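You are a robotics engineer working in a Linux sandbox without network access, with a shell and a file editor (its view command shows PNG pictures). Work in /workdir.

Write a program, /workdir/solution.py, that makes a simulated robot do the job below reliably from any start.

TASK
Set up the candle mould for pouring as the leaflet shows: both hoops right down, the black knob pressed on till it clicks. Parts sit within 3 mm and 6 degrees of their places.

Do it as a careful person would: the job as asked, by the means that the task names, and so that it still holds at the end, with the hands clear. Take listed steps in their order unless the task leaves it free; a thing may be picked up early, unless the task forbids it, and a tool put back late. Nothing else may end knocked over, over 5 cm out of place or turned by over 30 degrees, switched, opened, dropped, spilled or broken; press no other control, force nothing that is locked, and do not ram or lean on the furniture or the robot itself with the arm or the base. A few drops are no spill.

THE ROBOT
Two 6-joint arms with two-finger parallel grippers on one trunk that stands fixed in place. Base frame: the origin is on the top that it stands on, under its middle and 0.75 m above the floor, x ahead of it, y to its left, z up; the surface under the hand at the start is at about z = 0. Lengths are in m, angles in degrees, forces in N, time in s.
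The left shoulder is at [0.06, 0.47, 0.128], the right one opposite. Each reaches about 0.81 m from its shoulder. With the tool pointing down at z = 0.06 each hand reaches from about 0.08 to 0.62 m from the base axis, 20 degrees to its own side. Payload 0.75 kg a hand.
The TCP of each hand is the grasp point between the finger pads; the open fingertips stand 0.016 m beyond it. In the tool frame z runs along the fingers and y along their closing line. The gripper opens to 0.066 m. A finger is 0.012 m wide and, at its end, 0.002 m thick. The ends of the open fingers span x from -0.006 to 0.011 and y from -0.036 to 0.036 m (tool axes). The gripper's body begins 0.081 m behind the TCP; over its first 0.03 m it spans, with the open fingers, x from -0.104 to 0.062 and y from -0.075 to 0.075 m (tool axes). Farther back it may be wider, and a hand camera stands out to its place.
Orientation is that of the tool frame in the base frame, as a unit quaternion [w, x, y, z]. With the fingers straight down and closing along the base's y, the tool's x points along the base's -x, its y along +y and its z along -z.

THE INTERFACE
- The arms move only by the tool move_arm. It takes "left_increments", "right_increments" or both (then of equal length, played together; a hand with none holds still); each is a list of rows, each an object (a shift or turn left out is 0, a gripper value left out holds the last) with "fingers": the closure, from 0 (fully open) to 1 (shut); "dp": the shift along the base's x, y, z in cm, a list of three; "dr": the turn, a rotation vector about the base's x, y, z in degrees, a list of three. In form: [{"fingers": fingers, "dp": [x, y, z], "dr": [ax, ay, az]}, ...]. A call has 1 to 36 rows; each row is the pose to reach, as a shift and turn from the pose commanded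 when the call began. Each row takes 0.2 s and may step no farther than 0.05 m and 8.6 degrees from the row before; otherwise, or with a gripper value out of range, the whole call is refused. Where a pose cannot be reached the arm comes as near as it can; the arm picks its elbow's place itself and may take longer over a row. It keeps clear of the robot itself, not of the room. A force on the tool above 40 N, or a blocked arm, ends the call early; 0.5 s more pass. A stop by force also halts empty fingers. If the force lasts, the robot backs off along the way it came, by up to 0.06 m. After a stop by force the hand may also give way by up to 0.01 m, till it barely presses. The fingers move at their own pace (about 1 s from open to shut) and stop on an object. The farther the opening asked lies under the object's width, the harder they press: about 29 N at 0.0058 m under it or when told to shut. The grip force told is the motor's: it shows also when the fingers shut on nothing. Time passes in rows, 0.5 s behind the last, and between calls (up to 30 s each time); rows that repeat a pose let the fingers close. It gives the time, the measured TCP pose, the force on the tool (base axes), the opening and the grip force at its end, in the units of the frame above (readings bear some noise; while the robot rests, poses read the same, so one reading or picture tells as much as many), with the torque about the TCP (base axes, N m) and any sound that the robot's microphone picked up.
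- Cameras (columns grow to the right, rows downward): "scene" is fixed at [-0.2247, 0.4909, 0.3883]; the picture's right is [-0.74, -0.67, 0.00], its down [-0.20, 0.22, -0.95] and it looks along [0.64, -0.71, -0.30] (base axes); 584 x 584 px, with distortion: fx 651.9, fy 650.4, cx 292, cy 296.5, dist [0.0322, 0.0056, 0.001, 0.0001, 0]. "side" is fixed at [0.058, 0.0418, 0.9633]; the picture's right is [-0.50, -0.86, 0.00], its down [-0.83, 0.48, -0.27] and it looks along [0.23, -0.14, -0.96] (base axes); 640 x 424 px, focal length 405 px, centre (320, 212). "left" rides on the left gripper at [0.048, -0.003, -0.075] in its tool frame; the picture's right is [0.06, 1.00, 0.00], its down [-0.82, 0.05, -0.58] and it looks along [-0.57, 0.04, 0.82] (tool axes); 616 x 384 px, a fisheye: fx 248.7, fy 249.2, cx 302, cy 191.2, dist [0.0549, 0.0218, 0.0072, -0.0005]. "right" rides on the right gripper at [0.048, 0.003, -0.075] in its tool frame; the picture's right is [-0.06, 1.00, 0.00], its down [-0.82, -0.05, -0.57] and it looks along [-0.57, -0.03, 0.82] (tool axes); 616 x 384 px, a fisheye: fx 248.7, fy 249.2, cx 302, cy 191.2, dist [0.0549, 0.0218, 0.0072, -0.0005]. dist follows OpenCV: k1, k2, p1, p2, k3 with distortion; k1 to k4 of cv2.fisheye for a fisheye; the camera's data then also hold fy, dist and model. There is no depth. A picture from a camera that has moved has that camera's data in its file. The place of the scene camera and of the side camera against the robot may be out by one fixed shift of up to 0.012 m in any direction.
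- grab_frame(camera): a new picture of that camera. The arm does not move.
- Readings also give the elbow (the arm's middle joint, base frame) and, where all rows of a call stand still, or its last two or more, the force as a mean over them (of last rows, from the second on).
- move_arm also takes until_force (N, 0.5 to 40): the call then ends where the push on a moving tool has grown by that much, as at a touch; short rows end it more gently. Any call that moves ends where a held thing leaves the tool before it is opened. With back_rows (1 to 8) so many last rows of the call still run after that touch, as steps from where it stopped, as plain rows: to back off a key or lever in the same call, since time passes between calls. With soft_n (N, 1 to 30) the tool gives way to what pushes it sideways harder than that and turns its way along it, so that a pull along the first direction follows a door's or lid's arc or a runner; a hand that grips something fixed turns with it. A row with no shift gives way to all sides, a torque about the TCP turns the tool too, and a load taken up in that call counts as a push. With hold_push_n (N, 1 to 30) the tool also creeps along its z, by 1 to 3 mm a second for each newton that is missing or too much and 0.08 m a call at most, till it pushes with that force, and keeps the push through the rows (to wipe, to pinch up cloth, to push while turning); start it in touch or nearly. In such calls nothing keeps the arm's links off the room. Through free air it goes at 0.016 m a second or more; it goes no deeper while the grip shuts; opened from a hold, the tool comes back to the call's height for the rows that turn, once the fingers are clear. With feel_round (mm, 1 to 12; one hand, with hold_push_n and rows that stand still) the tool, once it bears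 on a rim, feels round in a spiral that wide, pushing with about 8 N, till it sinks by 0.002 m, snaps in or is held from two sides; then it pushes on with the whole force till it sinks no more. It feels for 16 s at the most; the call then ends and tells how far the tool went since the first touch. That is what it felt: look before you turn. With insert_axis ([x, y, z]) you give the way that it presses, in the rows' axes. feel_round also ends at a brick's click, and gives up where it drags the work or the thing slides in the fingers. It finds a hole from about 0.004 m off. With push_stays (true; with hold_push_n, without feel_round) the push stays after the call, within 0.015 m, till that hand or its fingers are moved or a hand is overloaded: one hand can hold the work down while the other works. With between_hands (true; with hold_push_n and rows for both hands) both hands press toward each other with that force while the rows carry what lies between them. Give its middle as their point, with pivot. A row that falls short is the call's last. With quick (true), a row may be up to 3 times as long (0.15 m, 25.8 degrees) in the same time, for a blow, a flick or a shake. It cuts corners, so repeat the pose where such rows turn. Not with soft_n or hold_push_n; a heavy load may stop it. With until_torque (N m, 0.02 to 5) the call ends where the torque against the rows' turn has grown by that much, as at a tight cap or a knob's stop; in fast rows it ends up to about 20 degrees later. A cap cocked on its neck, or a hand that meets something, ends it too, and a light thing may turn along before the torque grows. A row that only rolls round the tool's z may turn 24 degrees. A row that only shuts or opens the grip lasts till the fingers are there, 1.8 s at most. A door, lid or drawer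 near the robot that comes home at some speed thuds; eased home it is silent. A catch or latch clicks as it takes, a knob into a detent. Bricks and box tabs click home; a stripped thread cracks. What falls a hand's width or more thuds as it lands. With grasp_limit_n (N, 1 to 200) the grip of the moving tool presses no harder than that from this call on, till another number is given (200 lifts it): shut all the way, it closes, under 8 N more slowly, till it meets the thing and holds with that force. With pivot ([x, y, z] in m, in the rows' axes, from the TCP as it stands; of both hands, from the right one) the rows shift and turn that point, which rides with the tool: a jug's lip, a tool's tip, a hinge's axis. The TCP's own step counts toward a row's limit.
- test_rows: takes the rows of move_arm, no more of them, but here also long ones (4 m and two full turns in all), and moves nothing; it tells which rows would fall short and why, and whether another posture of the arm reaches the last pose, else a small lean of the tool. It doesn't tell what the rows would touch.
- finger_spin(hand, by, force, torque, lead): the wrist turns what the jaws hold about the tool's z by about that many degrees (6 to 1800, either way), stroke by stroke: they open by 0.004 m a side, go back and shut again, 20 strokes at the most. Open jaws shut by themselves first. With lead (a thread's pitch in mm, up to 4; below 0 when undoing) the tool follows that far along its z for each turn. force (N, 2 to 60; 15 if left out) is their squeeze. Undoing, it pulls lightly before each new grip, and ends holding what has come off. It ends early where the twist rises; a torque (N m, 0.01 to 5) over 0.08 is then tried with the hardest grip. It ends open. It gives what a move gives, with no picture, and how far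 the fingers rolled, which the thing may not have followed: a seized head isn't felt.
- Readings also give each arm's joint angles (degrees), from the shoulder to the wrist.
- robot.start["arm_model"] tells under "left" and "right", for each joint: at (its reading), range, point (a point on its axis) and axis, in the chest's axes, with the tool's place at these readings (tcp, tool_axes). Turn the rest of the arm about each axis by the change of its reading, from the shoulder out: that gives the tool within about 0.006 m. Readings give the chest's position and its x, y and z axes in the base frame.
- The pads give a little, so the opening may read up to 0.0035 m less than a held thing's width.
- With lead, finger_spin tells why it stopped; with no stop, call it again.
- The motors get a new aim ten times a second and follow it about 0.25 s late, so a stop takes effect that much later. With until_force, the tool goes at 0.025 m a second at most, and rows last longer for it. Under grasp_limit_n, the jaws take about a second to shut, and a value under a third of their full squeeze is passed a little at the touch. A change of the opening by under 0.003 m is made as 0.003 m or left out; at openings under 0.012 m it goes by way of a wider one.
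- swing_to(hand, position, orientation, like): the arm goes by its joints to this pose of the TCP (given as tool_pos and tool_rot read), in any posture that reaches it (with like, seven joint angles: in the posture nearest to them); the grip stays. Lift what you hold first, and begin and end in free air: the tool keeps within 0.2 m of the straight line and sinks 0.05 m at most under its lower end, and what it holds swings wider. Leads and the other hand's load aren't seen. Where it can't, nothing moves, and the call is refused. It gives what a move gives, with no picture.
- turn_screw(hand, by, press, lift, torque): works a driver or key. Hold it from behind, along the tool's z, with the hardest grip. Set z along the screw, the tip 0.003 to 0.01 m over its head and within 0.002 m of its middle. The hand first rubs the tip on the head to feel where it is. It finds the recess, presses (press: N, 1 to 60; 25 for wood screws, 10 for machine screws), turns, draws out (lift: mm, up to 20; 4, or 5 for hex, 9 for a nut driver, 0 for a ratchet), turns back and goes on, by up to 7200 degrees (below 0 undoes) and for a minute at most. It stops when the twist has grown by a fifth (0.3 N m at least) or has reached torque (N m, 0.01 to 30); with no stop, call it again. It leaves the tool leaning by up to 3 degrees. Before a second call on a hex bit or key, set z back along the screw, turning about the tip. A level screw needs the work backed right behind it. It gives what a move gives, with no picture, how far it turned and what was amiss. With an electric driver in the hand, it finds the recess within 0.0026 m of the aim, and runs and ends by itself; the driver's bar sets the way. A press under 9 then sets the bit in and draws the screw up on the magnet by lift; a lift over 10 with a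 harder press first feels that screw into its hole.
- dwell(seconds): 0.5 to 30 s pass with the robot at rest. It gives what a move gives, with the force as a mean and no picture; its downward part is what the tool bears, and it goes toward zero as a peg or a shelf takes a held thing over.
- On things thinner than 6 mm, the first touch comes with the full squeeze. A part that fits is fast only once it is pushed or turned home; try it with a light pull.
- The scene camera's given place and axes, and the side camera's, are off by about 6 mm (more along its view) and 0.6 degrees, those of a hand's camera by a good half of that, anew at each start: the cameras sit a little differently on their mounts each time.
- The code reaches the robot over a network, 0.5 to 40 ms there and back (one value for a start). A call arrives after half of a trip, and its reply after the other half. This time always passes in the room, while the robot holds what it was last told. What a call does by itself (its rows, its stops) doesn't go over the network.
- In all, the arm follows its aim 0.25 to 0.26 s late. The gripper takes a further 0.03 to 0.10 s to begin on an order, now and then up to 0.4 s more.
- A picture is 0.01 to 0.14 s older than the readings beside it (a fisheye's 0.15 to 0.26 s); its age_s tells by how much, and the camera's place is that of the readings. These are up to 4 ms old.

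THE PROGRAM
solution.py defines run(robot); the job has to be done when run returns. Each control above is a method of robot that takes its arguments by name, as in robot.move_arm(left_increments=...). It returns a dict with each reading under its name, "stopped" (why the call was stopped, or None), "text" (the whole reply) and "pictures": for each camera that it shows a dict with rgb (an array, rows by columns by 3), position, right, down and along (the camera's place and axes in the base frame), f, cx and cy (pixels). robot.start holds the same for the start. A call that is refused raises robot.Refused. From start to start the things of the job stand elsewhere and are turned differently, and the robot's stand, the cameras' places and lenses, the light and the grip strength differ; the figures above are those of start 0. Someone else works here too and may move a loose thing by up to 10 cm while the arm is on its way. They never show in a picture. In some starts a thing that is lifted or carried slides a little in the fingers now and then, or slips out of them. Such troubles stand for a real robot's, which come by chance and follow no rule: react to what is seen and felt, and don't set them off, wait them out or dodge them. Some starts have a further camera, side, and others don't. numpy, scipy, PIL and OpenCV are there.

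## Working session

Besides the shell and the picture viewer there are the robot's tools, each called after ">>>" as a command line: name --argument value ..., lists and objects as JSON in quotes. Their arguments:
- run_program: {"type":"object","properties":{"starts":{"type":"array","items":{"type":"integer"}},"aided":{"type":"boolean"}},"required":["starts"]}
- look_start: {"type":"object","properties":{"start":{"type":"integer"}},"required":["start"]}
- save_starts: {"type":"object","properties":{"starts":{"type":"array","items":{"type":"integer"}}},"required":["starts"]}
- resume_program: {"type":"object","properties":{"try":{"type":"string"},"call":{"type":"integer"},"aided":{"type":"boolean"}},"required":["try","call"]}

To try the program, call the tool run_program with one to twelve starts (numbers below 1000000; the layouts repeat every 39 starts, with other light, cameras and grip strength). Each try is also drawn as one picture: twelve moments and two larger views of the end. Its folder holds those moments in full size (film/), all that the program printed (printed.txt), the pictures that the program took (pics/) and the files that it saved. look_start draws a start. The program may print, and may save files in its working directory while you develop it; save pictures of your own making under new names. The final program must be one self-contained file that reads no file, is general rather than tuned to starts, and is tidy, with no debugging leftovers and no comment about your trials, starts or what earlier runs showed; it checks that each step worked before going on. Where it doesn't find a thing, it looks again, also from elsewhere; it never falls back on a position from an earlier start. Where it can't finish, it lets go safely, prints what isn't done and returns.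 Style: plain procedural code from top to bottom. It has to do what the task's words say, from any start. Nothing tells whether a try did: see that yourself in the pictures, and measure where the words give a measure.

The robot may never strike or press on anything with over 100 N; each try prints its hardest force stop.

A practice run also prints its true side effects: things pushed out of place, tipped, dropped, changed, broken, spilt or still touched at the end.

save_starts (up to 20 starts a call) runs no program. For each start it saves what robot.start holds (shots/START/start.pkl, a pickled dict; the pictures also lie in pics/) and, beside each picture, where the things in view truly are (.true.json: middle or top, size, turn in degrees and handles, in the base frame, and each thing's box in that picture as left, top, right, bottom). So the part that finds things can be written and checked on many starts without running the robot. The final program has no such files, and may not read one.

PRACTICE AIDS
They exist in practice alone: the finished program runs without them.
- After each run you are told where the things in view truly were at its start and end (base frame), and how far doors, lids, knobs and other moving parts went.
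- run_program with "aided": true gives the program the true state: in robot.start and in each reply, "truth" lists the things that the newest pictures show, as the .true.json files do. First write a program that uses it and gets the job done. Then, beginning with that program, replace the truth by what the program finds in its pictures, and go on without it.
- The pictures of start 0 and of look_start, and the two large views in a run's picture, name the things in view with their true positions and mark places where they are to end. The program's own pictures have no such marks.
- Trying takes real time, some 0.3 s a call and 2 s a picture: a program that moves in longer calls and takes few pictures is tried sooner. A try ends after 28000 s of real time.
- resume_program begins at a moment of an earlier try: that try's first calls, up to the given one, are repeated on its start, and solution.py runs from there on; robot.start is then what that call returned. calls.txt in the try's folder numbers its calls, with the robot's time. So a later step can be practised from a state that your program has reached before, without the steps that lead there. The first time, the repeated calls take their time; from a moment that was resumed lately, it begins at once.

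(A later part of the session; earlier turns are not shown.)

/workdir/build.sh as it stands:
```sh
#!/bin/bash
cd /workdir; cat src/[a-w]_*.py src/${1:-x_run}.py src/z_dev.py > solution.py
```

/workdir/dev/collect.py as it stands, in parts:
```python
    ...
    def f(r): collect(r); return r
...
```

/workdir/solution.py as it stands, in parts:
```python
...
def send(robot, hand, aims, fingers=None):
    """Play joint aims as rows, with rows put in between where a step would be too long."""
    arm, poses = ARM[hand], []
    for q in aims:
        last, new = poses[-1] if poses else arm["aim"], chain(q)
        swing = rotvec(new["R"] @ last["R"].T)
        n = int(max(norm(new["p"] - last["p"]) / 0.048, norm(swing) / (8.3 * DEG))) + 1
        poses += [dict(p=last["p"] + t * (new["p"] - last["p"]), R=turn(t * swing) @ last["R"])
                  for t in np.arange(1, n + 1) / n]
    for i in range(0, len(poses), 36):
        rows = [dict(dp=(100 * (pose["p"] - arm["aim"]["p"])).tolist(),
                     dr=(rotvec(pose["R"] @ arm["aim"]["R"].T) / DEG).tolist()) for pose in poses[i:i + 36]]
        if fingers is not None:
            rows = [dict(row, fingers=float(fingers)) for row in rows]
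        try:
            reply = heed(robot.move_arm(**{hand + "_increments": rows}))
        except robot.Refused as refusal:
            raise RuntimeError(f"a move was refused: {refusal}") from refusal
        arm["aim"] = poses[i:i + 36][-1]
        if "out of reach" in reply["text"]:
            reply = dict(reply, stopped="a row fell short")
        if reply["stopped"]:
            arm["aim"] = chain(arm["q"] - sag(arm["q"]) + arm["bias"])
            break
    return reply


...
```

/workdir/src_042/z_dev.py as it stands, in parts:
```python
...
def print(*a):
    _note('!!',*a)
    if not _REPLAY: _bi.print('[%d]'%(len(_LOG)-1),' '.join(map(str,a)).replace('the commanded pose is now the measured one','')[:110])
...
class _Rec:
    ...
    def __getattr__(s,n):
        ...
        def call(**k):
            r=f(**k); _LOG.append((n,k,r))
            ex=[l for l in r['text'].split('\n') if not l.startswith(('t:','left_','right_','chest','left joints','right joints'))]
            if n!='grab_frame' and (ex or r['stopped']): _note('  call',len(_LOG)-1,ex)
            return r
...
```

View /tmp/m632.png

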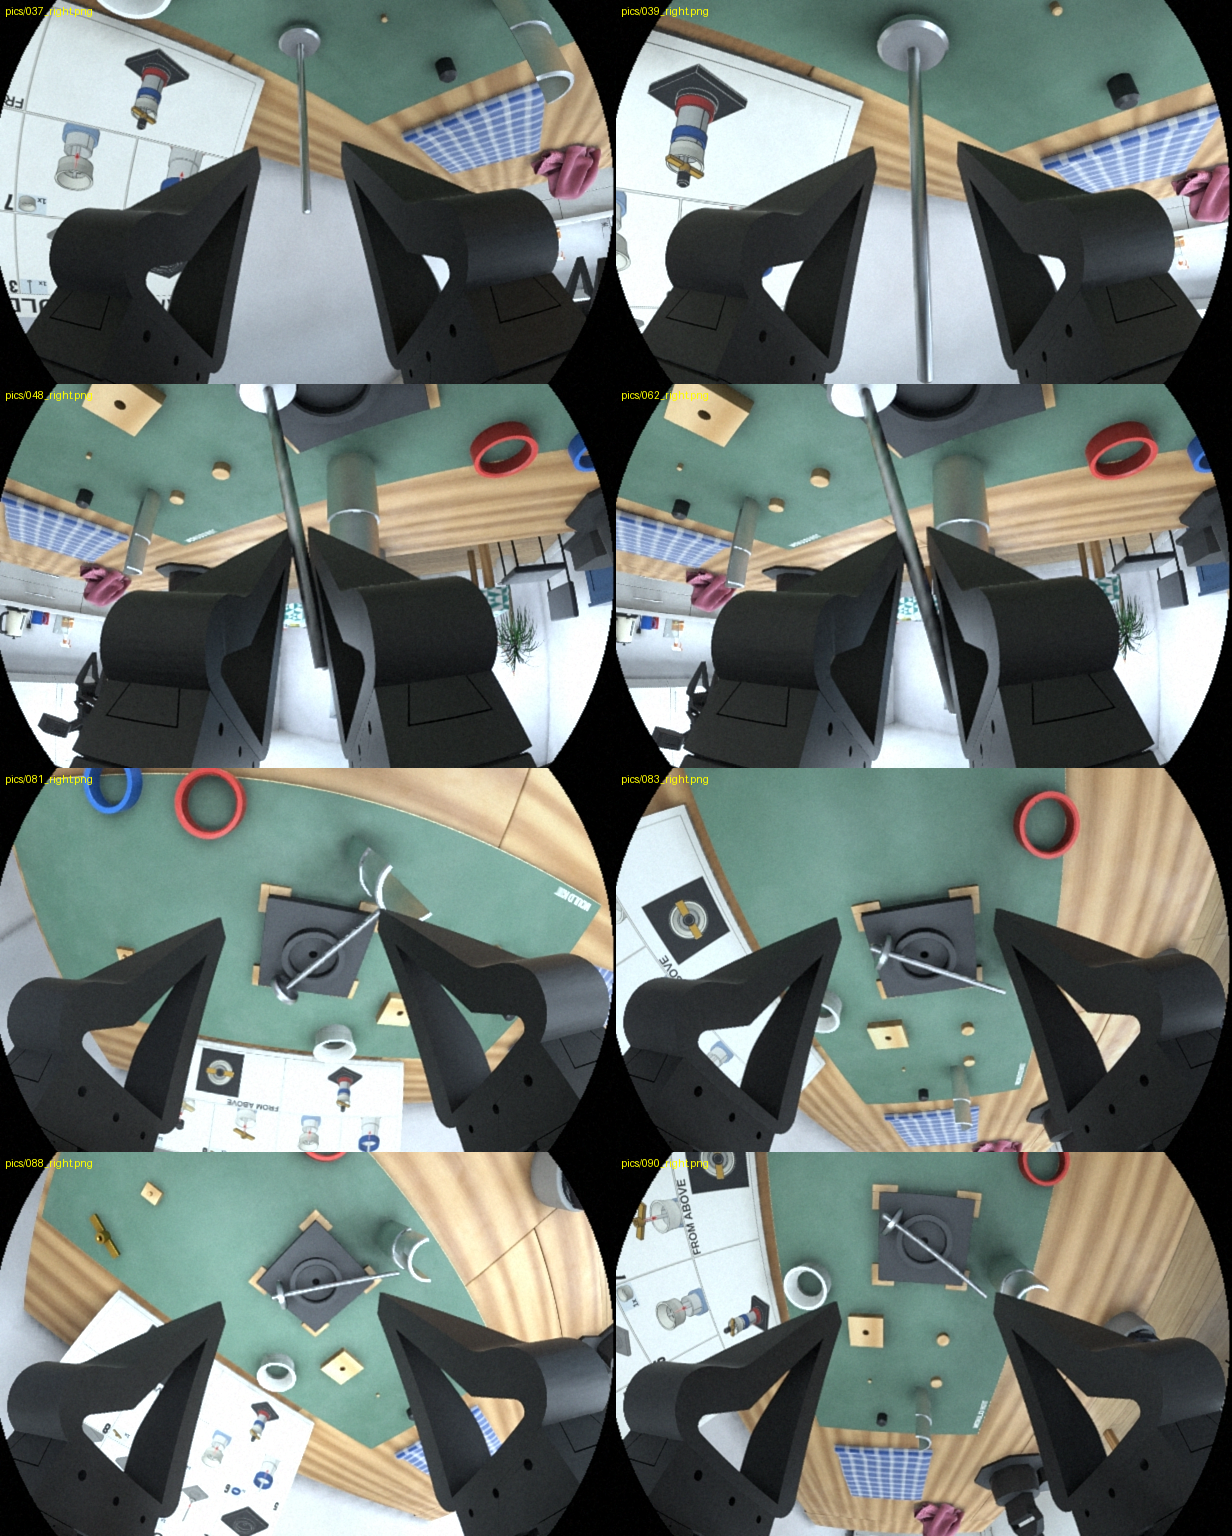

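View /tmp/m632b.png

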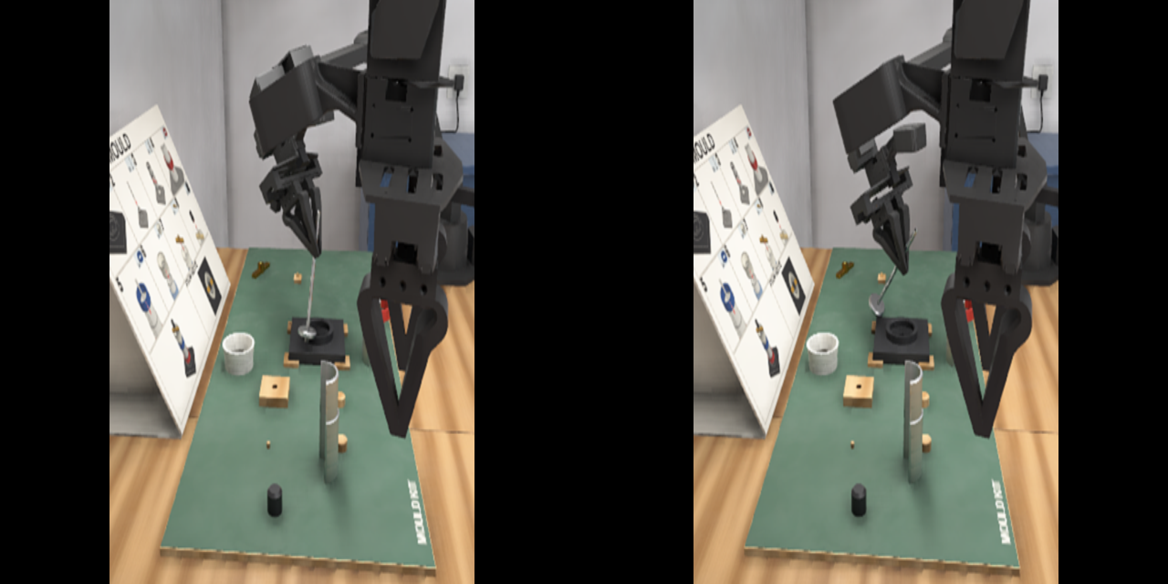

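>>> run_program --starts '[635,636,637,638,639,640,641,642,643,644,645,646]'

```text
start 635: the program ran to its end; ended at 601 s after 251 calls; force stops 0; side effects: none; picture: runs/054_start635/film.png
truly, at the start (base frame, m): wick pin middle [0.397, 0.05, 0.087], turned -178.0 degrees; mould half middle [0.291, -0.01, 0.059], turned -176.0 degrees; mould half middle [0.238, 0.154, 0.059], turned -34.0 degrees; large hoop middle [0.302, -0.303, 0.017], turned 92.0 degrees; small hoop middle [0.293, -0.393, 0.017], turned 88.0 degrees; pouring collar middle [0.479, -0.105, 0.023], turned -24.0 degrees; centring bar middle [0.448, -0.398, 0.016], turned -32.0 degrees; wick knob middle [0.389, 0.172, 0.02], turned 162.0 degrees; tea towel middle [0.422, 0.5, 0.003], its own corners [[0.536, 0.667, 0.001], [0.531, 0.665, 0.003], [0.532, 0.658, 0.004], [0.532, 0.654, 0.006]], 26% lying open; mould base middle [0.365, -0.115, 0.022], turned -90.0 degrees; mould kit board middle [0.385, -0.115, 0.011], turned -90.0 degrees
truly, at the end (base frame, m): wick pin middle [0.365, -0.115, 0.093], turned 167.0 degrees; mould half middle [0.365, -0.103, 0.075], turned 90.0 degrees; mould half middle [0.365, -0.126, 0.075], turned -90.0 degrees; large hoop middle [0.365, -0.114, 0.043], turned 91.0 degrees; small hoop middle [0.366, -0.115, 0.095], turned 116.0 degrees; pouring collar middle [0.365, -0.115, 0.127], turned -9.0 degrees; centring bar middle [0.365, -0.115, 0.148], turned 90.0 degrees; wick knob middle [0.365, -0.115, 0.168], turned 115.0 degrees; tea towel middle [0.422, 0.5, 0.003], its own corners [[0.536, 0.667, 0.001], [0.531, 0.665, 0.003], [0.532, 0.658, 0.004], [0.532, 0.654, 0.006]], 26% lying open
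knob: it isn't where it was
The mould is set up.

start 636: the program ran to its end; ended at 608 s after 265 calls; force stops 0; side effects: none; picture: runs/054_start636/film.png
truly, at the start (base frame, m): wick pin middle [0.481, -0.08, 0.087], turned 82.0 degrees; mould half middle [0.289, 0.131, 0.059], turned -128.0 degrees; mould half middle [0.217, -0.01, 0.059], turned -24.0 degrees; large hoop middle [0.313, -0.272, 0.017], turned -170.0 degrees; small hoop middle [0.222, -0.31, 0.017], turned -156.0 degrees; pouring collar middle [0.448, -0.29, 0.023], turned -84.0 degrees; centring bar middle [0.459, -0.395, 0.016], turned -117.0 degrees; wick knob middle [0.468, 0.194, 0.02], turned 98.0 degrees; tea towel middle [0.421, 0.5, 0.003], its own corners [[0.536, 0.667, 0.001], [0.531, 0.665, 0.003], [0.532, 0.659, 0.004], [0.532, 0.654, 0.006]], 26% lying open; mould base middle [0.365, -0.115, 0.022], turned -90.0 degrees; mould kit board middle [0.385, -0.115, 0.011], turned -90.0 degrees
truly, at the end (base frame, m): wick pin middle [0.365, -0.115, 0.093], turned 87.0 degrees; mould half middle [0.365, -0.103, 0.075], turned 89.0 degrees; mould half middle [0.365, -0.126, 0.075], turned -91.0 degrees; large hoop middle [0.365, -0.115, 0.043], turned 174.0 degrees; small hoop middle [0.365, -0.115, 0.095], turned -159.0 degrees; pouring collar middle [0.366, -0.115, 0.127], turned -93.0 degrees; centring bar middle [0.365, -0.115, 0.148], turned -90.0 degrees; wick knob middle [0.365, -0.115, 0.168], turned 53.0 degrees; tea towel middle [0.421, 0.5, 0.003], its own corners [[0.536, 0.667, 0.001], [0.531, 0.665, 0.003], [0.532, 0.659, 0.004], [0.532, 0.654, 0.006]], 26% lying open
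collar: it isn't where it was
The mould is set up.

start 637: the program ran to its end; ended at 536 s after 237 calls; force stops 0; side effects: none; picture: runs/054_start637/film.png
truly, at the start (base frame, m): wick pin middle [0.469, 0.062, 0.087], turned -19.0 degrees; mould half middle [0.233, -0.15, 0.059], turned 94.0 degrees; mould half middle [0.227, -0.083, 0.059], turned 172.0 degrees; large hoop middle [0.265, -0.219, 0.017], turned -70.0 degrees; small hoop middle [0.243, -0.337, 0.017], turned 145.0 degrees; pouring collar middle [0.477, -0.087, 0.023], turned 91.0 degrees; centring bar middle [0.416, -0.433, 0.016], turned 93.0 degrees; wick knob middle [0.371, 0.206, 0.02], turned 87.0 degrees; mould base middle [0.365, -0.115, 0.022], turned -90.0 degrees; mould kit board middle [0.385, -0.115, 0.011], turned -90.0 degrees; mould leaflet middle [0.67, -0.115, 0.133], turned -90.0 degrees
truly, at the end (base frame, m): wick pin middle [0.365, -0.115, 0.093], turned -27.0 degrees; mould half middle [0.365, -0.103, 0.075], turned 90.0 degrees; mould half middle [0.365, -0.127, 0.075], turned -89.0 degrees; large hoop middle [0.365, -0.115, 0.043], turned -129.0 degrees; small hoop middle [0.366, -0.115, 0.095], turned 159.0 degrees; pouring collar middle [0.365, -0.116, 0.127], turned 136.0 degrees; centring bar middle [0.365, -0.115, 0.148], turned 90.0 degrees; wick knob middle [0.365, -0.115, 0.168], turned 57.0 degrees; tea towel middle [0.422, 0.5, 0.003], its own corners [[0.536, 0.667, 0.001], [0.531, 0.665, 0.003], [0.532, 0.658, 0.004], [0.532, 0.654, 0.006]], 26% lying open
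The mould is set up.

start 638: the program ran to its end; ended at 662 s after 273 calls; force stops 0; side effects: none; picture: runs/054_start638/film.png
truly, at the start (base frame, m): wick pin middle [0.307, 0.041, 0.02], turned -119.0 degrees; mould half middle [0.277, 0.103, 0.059], turned -87.0 degrees; mould half middle [0.248, -0.105, 0.059], turned 140.0 degrees; large hoop middle [0.232, -0.221, 0.017], turned 19.0 degrees; small hoop middle [0.321, -0.289, 0.017], turned -96.0 degrees; pouring collar middle [0.522, -0.224, 0.023], turned 72.0 degrees; centring bar middle [0.429, -0.433, 0.016], turned -26.0 degrees; wick knob middle [0.413, 0.201, 0.02], turned 62.0 degrees; tea towel middle [0.421, 0.5, 0.003], its own corners [[0.536, 0.667, 0.001], [0.531, 0.665, 0.003], [0.532, 0.659, 0.004], [0.532, 0.654, 0.006]], 26% lying open; mould base middle [0.365, -0.115, 0.022], turned -90.0 degrees; mould kit board middle [0.385, -0.115, 0.011], turned -90.0 degrees
truly, at the end (base frame, m): wick pin middle [0.365, -0.115, 0.093], turned -40.0 degrees; mould half middle [0.365, -0.126, 0.075], turned -90.0 degrees; mould half middle [0.365, -0.103, 0.075], turned 90.0 degrees; large hoop middle [0.364, -0.114, 0.043], turned 22.0 degrees; small hoop middle [0.365, -0.115, 0.095], turned -82.0 degrees; pouring collar middle [0.366, -0.114, 0.127], turned 27.0 degrees; centring bar middle [0.365, -0.115, 0.148], turned 90.0 degrees; wick knob middle [0.365, -0.115, 0.168], turned 16.0 degrees; tea towel middle [0.421, 0.5, 0.003], its own corners [[0.536, 0.667, 0.001], [0.531, 0.665, 0.003], [0.532, 0.659, 0.004], [0.532, 0.654, 0.006]], 26% lying open
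The mould is set up.

start 639: the program ran to its end; ended at 591 s after 245 calls; force stops 0; side effects: none; picture: runs/054_start639/film.png
truly, at the start (base frame, m): wick pin middle [0.403, -0.061, 0.087], turned 4.0 degrees; mould half middle [0.181, -0.081, 0.059], turned 165.0 degrees; mould half middle [0.299, 0.156, 0.059], turned -75.0 degrees; large hoop middle [0.224, -0.229, 0.017], turned -154.0 degrees; small hoop middle [0.291, -0.376, 0.017], turned 48.0 degrees; pouring collar middle [0.475, -0.149, 0.023], turned 83.0 degrees; centring bar middle [0.395, -0.381, 0.016], turned 29.0 degrees; wick knob middle [0.369, 0.167, 0.02], turned 98.0 degrees; mould base middle [0.315, -0.115, 0.022], turned -90.0 degrees; mould kit board middle [0.335, -0.115, 0.011], turned -90.0 degrees; mould leaflet middle [0.62, -0.115, 0.133], turned -90.0 degrees
truly, at the end (base frame, m): wick pin middle [0.315, -0.115, 0.093], turned 3.0 degrees; mould half middle [0.315, -0.103, 0.075], turned 89.0 degrees; mould half middle [0.315, -0.126, 0.075], turned -90.0 degrees; large hoop middle [0.316, -0.115, 0.043], turned 147.0 degrees; small hoop middle [0.315, -0.115, 0.095], turned 78.0 degrees; pouring collar middle [0.315, -0.115, 0.127], turned 113.0 degrees; centring bar middle [0.315, -0.115, 0.148], turned 90.0 degrees; wick knob middle [0.315, -0.115, 0.168], turned 53.0 degrees; tea towel middle [0.371, 0.5, 0.003], its own corners [[0.486, 0.667, 0.001], [0.481, 0.665, 0.003], [0.482, 0.659, 0.004], [0.482, 0.654, 0.006]], 26% lying open; mould base middle [0.315, -0.115, 0.022], turned -90.0 degrees
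collar: it isn't where it was
The mould is set up.

start 640: the program ran to its end; ended at 593 s after 240 calls; force stops 0; side effects: none; picture: runs/054_start640/film.png
truly, at the start (base frame, m): wick pin middle [0.387, -0.24, 0.087], turned -72.0 degrees; mould half middle [0.324, -0.247, 0.059], turned -78.0 degrees; mould half middle [0.27, 0.123, 0.059], turned -144.0 degrees; large hoop middle [0.219, -0.214, 0.017], turned -23.0 degrees; small hoop middle [0.237, -0.393, 0.017], turned -173.0 degrees; pouring collar middle [0.501, -0.247, 0.023], turned 116.0 degrees; centring bar middle [0.428, -0.367, 0.02], turned 145.0 degrees; wick knob middle [0.428, 0.143, 0.02], turned 14.0 degrees; tea towel middle [0.422, 0.5, 0.003], its own corners [[0.536, 0.667, 0.001], [0.531, 0.665, 0.003], [0.532, 0.658, 0.004], [0.532, 0.654, 0.006]], 26% lying open
truly, at the end (base frame, m): wick pin middle [0.365, -0.115, 0.093], turned -41.0 degrees; mould half middle [0.365, -0.126, 0.075], turned -89.0 degrees; mould half middle [0.365, -0.104, 0.075], turned 90.0 degrees; large hoop middle [0.365, -0.115, 0.043], turned -22.0 degrees; small hoop middle [0.364, -0.115, 0.095], turned -129.0 degrees; pouring collar middle [0.364, -0.115, 0.127], turned 161.0 degrees; centring bar middle [0.365, -0.115, 0.148], turned -91.0 degrees; wick knob middle [0.365, -0.115, 0.168], turned 29.0 degrees; tea towel middle [0.422, 0.5, 0.003], its own corners [[0.536, 0.667, 0.001], [0.531, 0.665, 0.003], [0.532, 0.658, 0.004], [0.532, 0.654, 0.006]], 26% lying open
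small hoop: it isn't where it was
The mould is set up.

start 641: the program ran to its end; ended at 606 s after 256 calls; force stops 0; side effects: none; picture: runs/054_start641/film.png
truly, at the start (base frame, m): wick pin middle [0.52, -0.075, 0.087], turned 177.0 degrees; mould half middle [0.234, -0.077, 0.059], turned 139.0 degrees; mould half middle [0.328, 0.068, 0.059], turned -25.0 degrees; large hoop middle [0.241, -0.265, 0.017], turned 150.0 degrees; small hoop middle [0.282, -0.456, 0.017], turned 163.0 degrees; pouring collar middle [0.499, -0.216, 0.023], turned 163.0 degrees; centring bar middle [0.491, -0.45, 0.016], turned 28.0 degrees; wick knob middle [0.477, 0.068, 0.02], turned -4.0 degrees; tea towel middle [0.422, 0.4, 0.003], its own corners [[0.536, 0.567, 0.001], [0.531, 0.565, 0.003], [0.532, 0.559, 0.004], [0.532, 0.554, 0.006]], 26% lying open; mould base middle [0.365, -0.215, 0.022], turned -90.0 degrees; mould kit board middle [0.385, -0.215, 0.011], turned -90.0 degrees
truly, at the end (base frame, m): wick pin middle [0.365, -0.215, 0.093], turned 175.0 degrees; mould half middle [0.365, -0.226, 0.075], turned -90.0 degrees; mould half middle [0.366, -0.203, 0.075], turned 90.0 degrees; large hoop middle [0.366, -0.214, 0.043], turned 177.0 degrees; small hoop middle [0.365, -0.215, 0.095], turned -165.0 degrees; pouring collar middle [0.365, -0.215, 0.127], turned -152.0 degrees; centring bar middle [0.364, -0.215, 0.148], turned 90.0 degrees; wick knob middle [0.365, -0.215, 0.168], turned -50.0 degrees; tea towel middle [0.422, 0.4, 0.003], its own corners [[0.536, 0.567, 0.001], [0.531, 0.565, 0.003], [0.532, 0.559, 0.004], [0.532, 0.554, 0.006]], 26% lying open; mould base middle [0.365, -0.215, 0.022], turned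 -90.0 degrees; mould kit board middle [0.385, -0.215, 0.011], turned -90.0 degrees
large hoop: it isn't where it was
The mould is set up.

start 642: the program ran to its end; ended at 609 s after 249 calls; force stops 0; side effects: none; picture: runs/054_start642/film.png
truly, at the start (base frame, m): wick pin middle [0.326, 0.064, 0.087], turned -171.0 degrees; mould half middle [0.187, 0.001, 0.059], turned 89.0 degrees; mould half middle [0.202, 0.122, 0.059], turned 29.0 degrees; large hoop middle [0.265, -0.245, 0.017], turned -90.0 degrees; small hoop middle [0.173, -0.266, 0.017], turned -138.0 degrees; pouring collar middle [0.454, 0.04, 0.023], turned -167.0 degrees; centring bar middle [0.376, -0.405, 0.016], turned 151.0 degrees; wick knob middle [0.32, 0.202, 0.02], turned -33.0 degrees; mould base middle [0.315, -0.115, 0.022], turned -90.0 degrees; mould kit board middle [0.335, -0.115, 0.011], turned -90.0 degrees; mould leaflet middle [0.62, -0.115, 0.133], turned -90.0 degrees; lantern kit board middle [0.525, -0.115, 0.662], turned -90.0 degrees; candle dish middle [0.41, -0.01, 0.666], turned -90.0 degrees
truly, at the end (base frame, m): wick pin middle [0.315, -0.115, 0.093], turned -169.0 degrees; mould half middle [0.316, -0.103, 0.075], turned 90.0 degrees; mould half middle [0.315, -0.127, 0.075], turned -89.0 degrees; large hoop middle [0.316, -0.115, 0.043], turned -39.0 degrees; small hoop middle [0.315, -0.115, 0.095], turned -135.0 degrees; pouring collar middle [0.316, -0.115, 0.127], turned -152.0 degrees; centring bar middle [0.315, -0.116, 0.148], turned -90.0 degrees; wick knob middle [0.315, -0.115, 0.168], turned -63.0 degrees; tea towel middle [0.371, 0.5, 0.003], its own corners [[0.486, 0.667, 0.001], [0.481, 0.665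, 0.003], [0.482, 0.659, 0.004], [0.482, 0.654, 0.006]], 26% lying open
The mould is set up.

start 643: the program ran to its end; ended at 594 s after 237 calls; force stops 0; side effects: none; picture: runs/054_start643/film.png
truly, at the start (base frame, m): wick pin middle [0.379, 0.014, 0.087], turned 1.0 degrees; mould half middle [0.334, 0.128, 0.059], turned 52.0 degrees; mould half middle [0.264, 0.033, 0.059], turned 1.0 degrees; large hoop middle [0.281, -0.245, 0.017], turned -113.0 degrees; small hoop middle [0.349, -0.347, 0.017], turned 21.0 degrees; pouring collar middle [0.489, -0.049, 0.023], turned -18.0 degrees; centring bar middle [0.425, -0.383, 0.016], turned 69.0 degrees; wick knob middle [0.393, 0.112, 0.02], turned 104.0 degrees; tea towel middle [0.421, 0.5, 0.003], its own corners [[0.536, 0.667, 0.001], [0.531, 0.665, 0.003], [0.532, 0.659, 0.004], [0.532, 0.654, 0.006]], 26% lying open; mould base middle [0.365, -0.115, 0.022], turned -90.0 degrees; mould kit board middle [0.385, -0.115, 0.011], turned -90.0 degrees
truly, at the end (base frame, m): wick pin middle [0.365, -0.115, 0.093], turned -14.0 degrees; mould half middle [0.366, -0.126, 0.075], turned -88.0 degrees; mould half middle [0.365, -0.103, 0.075], turned 91.0 degrees; large hoop middle [0.366, -0.115, 0.043], turned -129.0 degrees; small hoop middle [0.365, -0.115, 0.095], turned 50.0 degrees; pouring collar middle [0.366, -0.115, 0.127], turned -32.0 degrees; centring bar middle [0.366, -0.115, 0.148], turned -91.0 degrees; wick knob middle [0.366, -0.115, 0.168], turned 44.0 degrees; tea towel middle [0.421, 0.5, 0.003], its own corners [[0.536, 0.667, 0.001], [0.531, 0.665, 0.003], [0.532, 0.659, 0.004], [0.532, 0.654, 0.006]], 26% lying open
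The mould is set up.

start 644: the program ran to its end; ended at 440 s after 154 calls; force stops 0; side effects: none; picture: runs/054_start644/film.png
truly, at the start (base frame, m): wick pin middle [0.489, -0.216, 0.087], turned -119.0 degrees; mould half middle [0.227, 0.075, 0.059], turned -90.0 degrees; mould half middle [0.304, -0.01, 0.059], turned 122.0 degrees; large hoop middle [0.274, -0.241, 0.017], turned -117.0 degrees; small hoop middle [0.254, -0.374, 0.017], turned -36.0 degrees; pouring collar middle [0.487, -0.34, 0.023], turned -72.0 degrees; centring bar middle [0.437, -0.413, 0.016], turned -13.0 degrees; wick knob middle [0.361, 0.167, 0.02], turned -130.0 degrees; tea towel middle [0.422, 0.5, 0.003], its own corners [[0.536, 0.667, 0.001], [0.531, 0.665, 0.003], [0.532, 0.658, 0.004], [0.532, 0.654, 0.006]], 26% lying open; mould base middle [0.365, -0.115, 0.022], turned -90.0 degrees; mould kit board middle [0.385, -0.115, 0.011], turned -90.0 degrees; mould leaflet middle [0.67, -0.115, 0.133], turned -90.0 degrees
truly, at the end (base frame, m): wick pin middle [0.365, -0.115, 0.093], turned -104.0 degrees; mould half middle [0.254, -0.002, 0.059], turned -30.0 degrees; mould half middle [0.304, -0.01, 0.059], turned 122.0 degrees; large hoop middle [0.274, -0.241, 0.017], turned -117.0 degrees; small hoop middle [0.254, -0.374, 0.017], turned -36.0 degrees; pouring collar middle [0.487, -0.34, 0.023], turned -72.0 degrees; centring bar middle [0.437, -0.413, 0.016], turned -13.0 degrees; wick knob middle [0.361, 0.167, 0.02], turned -130.0 degrees; tea towel middle [0.422, 0.5, 0.003], its own corners [[0.536, 0.667, 0.001], [0.531, 0.665, 0.003], [0.532, 0.658, 0.004], [0.532, 0.654, 0.006]], 26% lying open
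first half: the left arm was stopped: stopped in row 6 (left hand): the held thing left the tool; the commanded pose is now the measured one
first half: neither hand can get at it
first half: neither hand can get at it
first half: neither hand can get at it
first half: neither hand can get at it
first half: neither hand can get at it
first half: neither hand can get at it
first half: neither hand can get at it
first half: neither hand can get at it
first half: the fingers missed it
Not done: first half, second half, large hoop, small hoop, collar, bar, knob

start 645: the program ran to its end; ended at 841 s after 429 calls; force stops 0; side effects: none; picture: runs/054_start645/film.png
truly, at the start (base frame, m): wick pin middle [0.487, 0.025, 0.087], turned -35.0 degrees; mould half middle [0.224, -0.123, 0.059], turned -169.0 degrees; mould half middle [0.33, 0.165, 0.059], turned -107.0 degrees; large hoop middle [0.229, -0.237, 0.017], turned 154.0 degrees; small hoop middle [0.26, -0.363, 0.017], turned 131.0 degrees; pouring collar middle [0.468, -0.178, 0.023], turned 101.0 degrees; centring bar middle [0.466, -0.374, 0.016], turned -145.0 degrees; wick knob middle [0.453, 0.186, 0.02], turned -25.0 degrees; mould base middle [0.365, -0.115, 0.022], turned -90.0 degrees; mould kit board middle [0.385, -0.115, 0.011], turned -90.0 degrees; mould leaflet middle [0.67, -0.115, 0.133], turned -90.0 degrees
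truly, at the end (base frame, m): wick pin middle [0.365, -0.114, 0.093], turned -23.0 degrees; mould half middle [0.365, -0.127, 0.075], turned -89.0 degrees; mould half middle [0.365, -0.103, 0.075], turned 90.0 degrees; large hoop middle [0.365, -0.115, 0.043], turned 138.0 degrees; small hoop middle [0.365, -0.115, 0.095], turned 146.0 degrees; pouring collar middle [0.365, -0.115, 0.127], turned 146.0 degrees; centring bar middle [0.365, -0.114, 0.148], turned -90.0 degrees; wick knob middle [0.365, -0.114, 0.168], turned -62.0 degrees; tea towel middle [0.421, 0.5, 0.003], its own corners [[0.536, 0.667, 0.001], [0.531, 0.665, 0.003], [0.532, 0.659, 0.004], [0.532, 0.654, 0.006]], 26% lying open
pin: it won't go down
The mould is set up.

start 646: the program ran to its end; ended at 571 s after 239 calls; force stops 0; side effects: none; picture: runs/054_start646/film.png
truly, at the start (base frame, m): wick pin middle [0.544, 0.019, 0.051], turned -93.0 degrees; mould half middle [0.263, -0.045, 0.059], turned 28.0 degrees; mould half middle [0.243, 0.042, 0.059], turned 73.0 degrees; large hoop middle [0.243, -0.197, 0.017], turned 145.0 degrees; small hoop middle [0.273, -0.314, 0.017], turned -19.0 degrees; pouring collar middle [0.486, -0.113, 0.023], turned -61.0 degrees; centring bar middle [0.457, -0.415, 0.016], turned -83.0 degrees; wick knob middle [0.361, 0.168, 0.02], turned -149.0 degrees; mould base middle [0.365, -0.115, 0.022], turned -90.0 degrees; mould kit board middle [0.385, -0.115, 0.011], turned -90.0 degrees; mould leaflet middle [0.67, -0.115, 0.133], turned -90.0 degrees
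truly, at the end (base frame, m): wick pin middle [0.365, -0.115, 0.093], turned -11.0 degrees; mould half middle [0.365, -0.126, 0.075], turned -90.0 degrees; mould half middle [0.366, -0.103, 0.075], turned 90.0 degrees; large hoop middle [0.365, -0.114, 0.043], turned 117.0 degrees; small hoop middle [0.365, -0.115, 0.095], turned 1.0 degrees; pouring collar middle [0.366, -0.115, 0.127], turned -33.0 degrees; centring bar middle [0.364, -0.115, 0.148], turned -90.0 degrees; wick knob middle [0.365, -0.115, 0.168], turned -154.0 degrees; tea towel middle [0.421, 0.5, 0.003], its own corners [[0.536, 0.667, 0.001], [0.531, 0.665, 0.003], [0.532, 0.659, 0.004], [0.532, 0.654, 0.006]], 26% lying open
The mould is set up.
```

View /workdir/runs/054_start644/film.png

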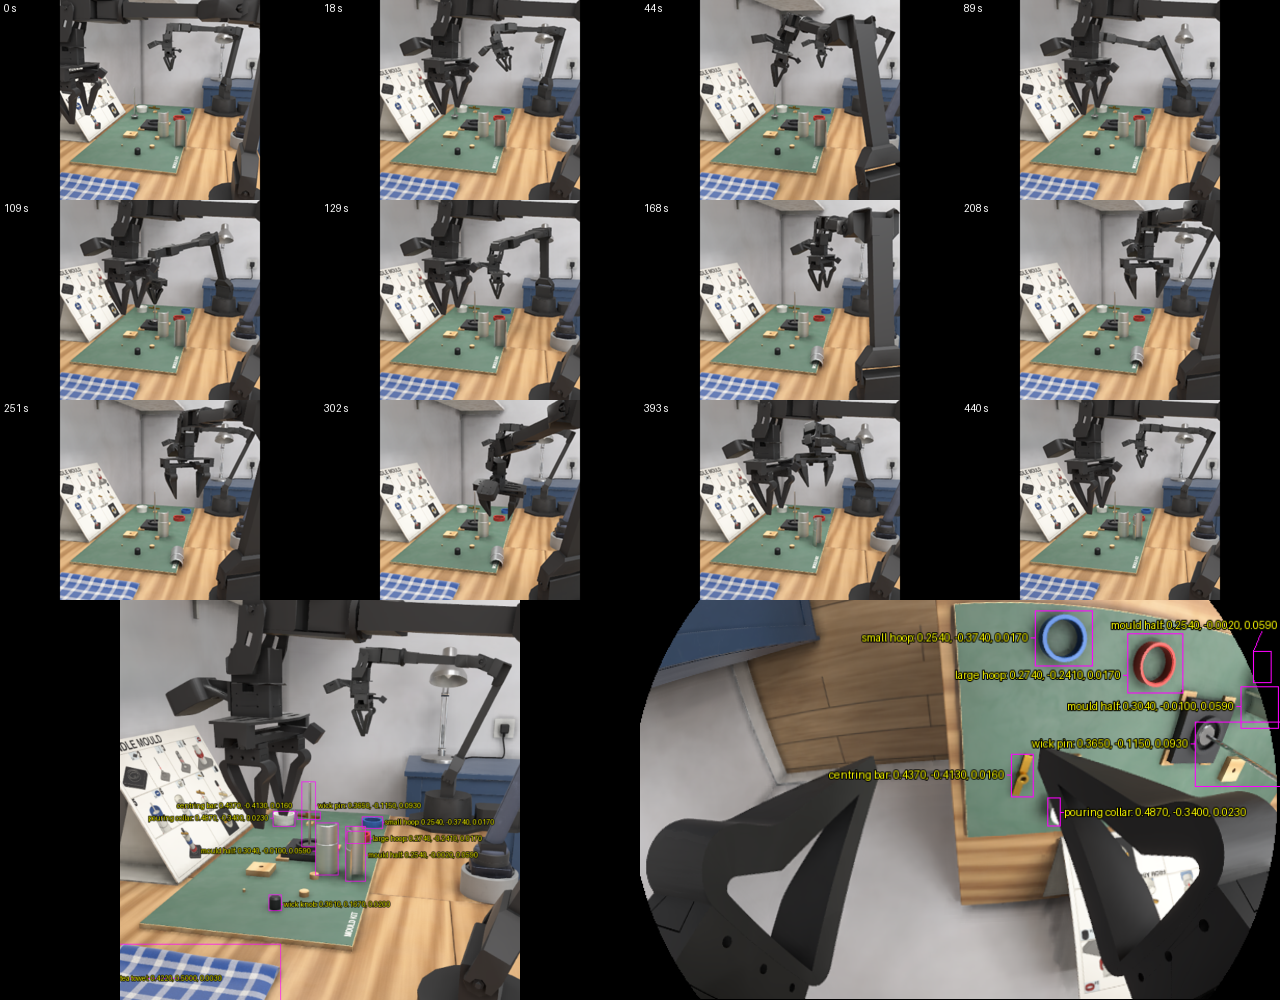

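```bash
cd /workdir; cp -r src src_053; cp solution.py src_053/final_053.py; cat src/z_dev.py; ls dev; cat mkresume.sh; sed -n 26,160p runs/054_start644/calls.txt | tr '\n' ';' | sed 's/move_arm/m/g; s/grab_frame/G/g; s/ s / /g'
```

```text
# ======== development harness (not part of the final program)
import pickle as _pk, os as _os, time as _time, copy as _copy, builtins as _bi
_LOG=[]; _HOOK=[]; _OUT=[]
_REPLAY=_os.environ.get('REPLAY')
def _note(*a):
    t=' '.join(str(x) for x in a); _OUT.append(t)
    if _REPLAY: _bi.print(t)
def print(*a):
    _note('!!',*a)
    if not _REPLAY: _bi.print('[%d]'%(len(_LOG)-1),' '.join(map(str,a)).replace('the commanded pose is now the measured one','')[:110])
def trace(tag,*a):
    for h in _HOOK: h(tag,*a)
class _Rec:
    def __init__(s,robot): s._r=robot; s.start=robot.start; s.Refused=robot.Refused; _LOG.append(('start',{},robot.start))
    def __getattr__(s,n):
        f=getattr(s._r,n)
        def call(**k):
            r=f(**k); _LOG.append((n,k,r))
            ex=[l for l in r['text'].split('\n') if not l.startswith(('t:','left_','right_','chest','left joints','right joints'))]
            if n!='grab_frame' and (ex or r['stopped']): _note('  call',len(_LOG)-1,ex)
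            return r
        return call
_run=run
def run(robot):
    t0=_time.process_time()
    try: _run(_Rec(robot))
    except Exception:
        import traceback; _note(traceback.format_exc()); print(traceback.format_exc().strip().split('\n')[-1])
    finally:
        _note('cpu %.0f s, calls %d, pictures %d'%(_time.process_time()-t0,len(_LOG)-1,_npic()))
        if not _REPLAY: _pk.dump(_LOG,open('log.pkl','wb')); open('notes.txt','w').write('\n'.join(_OUT)+'\n')
def _say(tag,*a):
    f=lambda v,k=1e3: '('+' '.join('%.1f'%(x*k) for x in v)+')'
    if tag=='settle': _note('  settle',a[0],f(a[1]))
    if tag=='register' and (a[1]['fit']<0.45 or a[2]<6 and norm(relative(a[1],a[0])['p']-a[0]['p'])>0.003): _note('  register pic%d %.2f/%.0f'%(_npic(),a[1]['fit'],a[1]['support']),f(relative(a[1],a[0])['p']-a[0]['p']))
    if tag in('fit','judge'): _note('  %s pic%d %s %.2f/%.0f'%(tag,_npic(),a[1].get('name'),a[1]['fit'],a[1]['support']),f(a[1]['p']),'moved',f(a[1]['p']-a[2]['p']),f(rotvec(a[1]['R']@a[2]['R'].T),1/DEG))
    if tag=='held':
        h=relative(a[0]['tool'],a[1]); _note('  held pic%d %s %.2f/%.0f'%(_npic(),a[1]['name'],a[1]['fit'],a[1]['support']),'at',f(a[1]['p']),'change',f(h['p']-a[2]['p']),f(rotvec(h['R']@a[2]['R'].T),1/DEG))
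    if tag=='base' and norm(a[1]['p']-SCENE['base']['p'])>0.0007: _note('  base %.2f/%.0f'%(a[1]['fit'],a[1]['support']),f(a[1]['p']))
    if tag=='take': _note('  take',a[0],'%.2f'%a[1],a[2],a[3] and 'tilt %.0f open %.0f pinch %s'%(tilt_of(a[3])/DEG,a[3]['opening']*1e3,f(a[3]['pinch'])),f(PARTS[a[0]]['p']))
    if tag=='shut': _note('  shut %.1f'%(a[1]*1e3))
    if tag=='foot': _note('  foot',a[0],f(a[1]['p']),_LOG[-1][2]['left_contact_force' if ARM['left']['holds'] else 'right_contact_force'])
    if tag=='mark':
        _note('== %s (call %d, pic %d)'%(a[0],len(_LOG)-1,_npic()))
        if not _REPLAY: _pk.dump((ARM,SCENE,PARTS,LAST_SEEN),open('mark_%d.pkl'%(len(_LOG)-1),'wb'))
def _npic(): return sum(n=='grab_frame' for n,k,r in _LOG)
def _resume(robot,path):
    a,s,p,l=_pk.load(open('/workdir/runs/'+path,'rb')); PARTS.clear(); LAST_SEEN.clear(); ARM.update(a); SCENE.update(s); PARTS.update(p); LAST_SEEN.update(l)
_HOOK.append(_say)

def standing(kind, spot, yaw=0.0):
    return dict(body(SHAPES[kind], np.r_[spot, MAT], rz(yaw)), kind=kind)
G2.pkl
V.pkl
W.pkl
an1.py
an2.py
an3.py
ba.py
cam.py
collect.py
cover.py
ed.py
geo.py
heldstat.py
hook_bar.py
hook_drop.py
hook_drop2.py
hook_drop3.py
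hook_topple.py
jstat.py
kin.py
lib0.py
lib1.py
mksv.py
mont.py
plan39.py
quick.py
replay.py
rp.py
rstat.py
show.py
sv
t1.py
t10.py
t11.py
t12.py
t13.py
t14.py
t15.py
t16.py
t17.py
t18.py
t19.py
t2.py
t20.py
t21.py
t22.py
t23.py
t24.py
t25.py
t26.py
t27.py
t28.py
t29.py
t3.py
t30.py
t31.py
t32.py
t33.py
t34.py
t35.py
t36.py
t37.py
t38.py
t39.py
t4.py
t40.py
t41.py
t42.py
t43.py
t44.py
t45.py
t46.py
t47.py
t48.py
t49.py
t5.py
t50.py
t51.py
t52.py
t53.py
t54.py
t55.py
t56.py
t6.py
t7.py
t8.py
t9.py
unused.py
vis.py
zoom.py
#!/bin/bash
# mkresume.sh RUN CALL first_name [extra python file]
cd /workdir; { cat src/[a-w]_*.py src/x_run.py; [ -n "$4" ] && cat $4; cat <<P

def run(robot):
    _resume(robot,'$1/mark_$2.pkl'); heed(robot.start)
    todo = list(KINDS); todo = todo[todo.index("$3"):]
    if 'prelude' in globals(): prelude(robot)
    try:
        while todo and install(robot, todo[0]):
            todo.pop(0)
            if globals().get('ONLY') and len(KINDS)-len(todo)>=ONLY: break
    except (RuntimeError, LookupError) as trouble:
        print(f"{todo[0]}: {trouble}")
    stand_clear(robot)
    print("Not done: " + ", ".join(todo) if todo else "The mould is set up.")
P
cat src/z_dev.py; } > solution.py
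26 89.5 m;27 89.5 G;28 93.1 m;29 93.1 G;30 95.1 m;31 96.8 m;32 99.6 m;33 99.6 G;34 102.6 m;35 103.9 m;36 105.2 m;37 106.5 m;38 107.9 m;39 109.2 m;40 110.5 m;41 111.8 m;42 113.5 m;43 115.0 m;44 115.0 G;45 117.2 m;46 118.9 m;47 120.8 m;48 122.1 m;49 125.4 m;50 128.8 m;51 128.8 G;52 134.6 m;53 134.6 G;54 140.6 m;55 146.2 m;56 146.2 G;57 149.0 m;58 149.0 G;59 150.4 m;60 151.7 m;61 153.0 m;62 154.9 m;63 156.4 m;64 158.4 dwell;65 159.7 m;66 161.4 m;67 164.4 m;68 164.4 G;69 168.4 m;70 168.4 G;71 178.9 m;72 178.9 G;73 182.9 m;74 182.9 G;75 193.3 m;76 193.3 G;77 197.3 m;78 197.3 G;79 207.7 m;80 207.7 G;81 211.7 m;82 211.7 G;83 222.0 m;84 222.0 G;85 226.0 m;86 226.0 G;87 236.4 m;88 236.4 G;89 240.4 m;90 240.4 G;91 250.8 m;92 250.8 G;93 254.8 m;94 254.8 G;95 265.2 m;96 265.2 G;97 269.3 m;98 269.3 G;99 279.5 m;100 279.5 G;101 283.5 m;102 283.5 G;103 293.9 m;104 293.9 G;105 301.8 m;106 305.5 m;107 308.0 m;108 308.0 G;109 309.9 m;110 311.6 m;111 313.4 m;112 315.3 m;113 317.0 m;114 329.1 m;115 336.8 m;116 337.9 m;117 337.9 G;118 340.2 m;119 341.7 m;120 343.4 m;121 344.8 m;122 346.9 m;123 354.7 m;124 357.2 m;125 364.9 m;126 370.0 m;127 370.0 G;128 373.4 m;129 373.4 G;130 375.5 m;131 376.8 m;132 378.5 m;133 386.2 m;134 389.2 m;135 389.2 G;136 393.4 m;137 393.4 G;138 407.2 m;139 408.5 m;140 412.6 m;141 412.6 G;142 415.3 m;143 415.3 G;144 416.9 m;145 418.8 m;146 420.7 m;147 423.2 m;148 423.2 G;149 426.1 m;150 427.7 m;151 429.6 m;152 430.9 m;153 433.0 m;154 439.6 m;
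```

```bash
cd /workdir; ./build.sh; python3 -c "import solution"; cat dev/rp.py; cat dev/replay.py; cat dev/show.py | head -60; python3 - <<'PY'
from PIL import Image, ImageDraw
import glob
fs=sorted(f for f in glob.glob('/workdir/runs/054_start644/pics/*.png') if int(f.split('/')[-1][:3])>60)
print([f.split('/')[-1] for f in fs])
PY
```

```text
import pickle,sys,os,numpy as np,cv2,importlib.util
from PIL import Image
np.set_printoptions(precision=2,suppress=True,linewidth=200)
os.environ['REPLAY']='1'
def load(path='/workdir/solution.py'):
    sp=importlib.util.spec_from_file_location('sol',path); m=importlib.util.module_from_spec(sp); sp.loader.exec_module(m); return m
class End(BaseException): pass
class Fake:
    Refused=type('Refused',(Exception,),{})
    def __init__(s,run): s.L=pickle.load(open(f'/workdir/runs/{run}/log.pkl','rb')); s.start=s.L[0][2]; s.i=0
    def __getattr__(s,n):
        def call(**k):
            s.i+=1
            if s.i>=len(s.L) or s.L[s.i][0]!=n: print('replay ends at',s.i,n); raise End()
            return s.L[s.i][2]
        return call
def draw(cam,sets,s=2,box=None,gamma=0.8,text=''):
    x0,y0,x1,y1=box or (0,0,616,384)
    im=(255*(np.clip(cam['img'][y0:y1,x0:x1],0,255)/255.)**gamma).astype(np.uint8)
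    im=cv2.resize(im,None,fx=s,fy=s,interpolation=cv2.INTER_CUBIC)
    for uv,col in sets:
        for u,v in uv:
            if abs(u)<2000 and abs(v)<2000: cv2.circle(im,(int(((u-x0+.5)*s-.5)*16),int(((v-y0+.5)*s-.5)*16)),10,col,-1,cv2.LINE_AA,4)
    cv2.putText(im,text,(4,14),0,.5,(255,255,0),1,cv2.LINE_AA)
    return im
def tile(ims,cols,out='/workdir/pics/m.png'):
    w=max(i.shape[1] for i in ims);h=max(i.shape[0] for i in ims)
    W=np.zeros((h*((len(ims)+cols-1)//cols),w*min(cols,len(ims)),3),np.uint8)
    for k,im in enumerate(ims): W[(k//cols)*h:(k//cols)*h+im.shape[0],(k%cols)*w:(k%cols)*w+im.shape[1]]=im if im.ndim==3 else im[...,None]
    Image.fromarray(W).save(out)
from rp import *
S=load(); ims=[]
want=[int(a) for a in sys.argv[2:] if a.isdigit()]
def hook(tag,*a):
    if tag in('fit','held') and S._npic() in want:
        cam,b=a[0],a[1]; e=S.seen_edges(cam,b,S.surroundings(cam,b.get('name')))
        e2=S.seen_edges(cam,S.body(S.BOARD+S.BASE),S.things(cam))
        ims.append(draw(cam,[(e['uv'],(255,0,255)),(e2['uv'],(0,255,255))] if 'raw' not in sys.argv else [],3 if 'z' in sys.argv else 1.5,(190,10,420,220) if 'z' in sys.argv else (90,0,520,300),text=f'{S._npic()} {tag}'))
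S._HOOK.append(hook)
try: S.run(Fake(sys.argv[1]))
except End: pass
if ims: tile(ims,3)
"""show.py RUN:pic,pic ... [z] [raw]"""
from collect import *
S=load(); ims=[]
for a in sys.argv[1:]:
    if ':' not in a: continue
    run,pics=a.split(':'); D=collect(run)
    for p in map(int,pics.split(',')):
        es=[e for e in D['events'] if e['pic']==p]; sets=[]
        if es:
            e=es[-1]; state(S,e); cam=full(S,D,e['cam'],p)
            if 'raw' not in sys.argv: sets=[(S.seen_edges(cam,e['part'],S.surroundings(cam,e['part'].get('name')))['uv'],(255,0,255)),(S.seen_edges(cam,S.body(S.BOARD+S.BASE),S.things(cam))['uv'],(0,255,255))]
        else: cam=dict(img=D['rgb'][p-1].astype(np.float32))
        ims.append(draw(cam,sets,2.2 if 'z' in sys.argv else 1,(175,0,435,220) if 'z' in sys.argv else None,text=f'{run[4:]} {p}'))
tile(ims,3)
['067_right.png', '069_right.png', '073_left.png', '076_left.png', '087_left.png', '090_left.png', '093_left.png', '095_left.png', '098_left.png', '100_left.png', '103_left.png', '105_left.png', '108_left.png', '110_left.png', '113_left.png', '115_left.png', '118_left.png', '120_left.png', '123_left.png', '125_left.png', '128_left.png', '130_left.png', '132_left.png', '137_left.png', '147_left.png', '159_right.png', '161_right.png', '167_right.png', '170_right.png', '174_left.png', '177_left.png', '182_left.png']
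```

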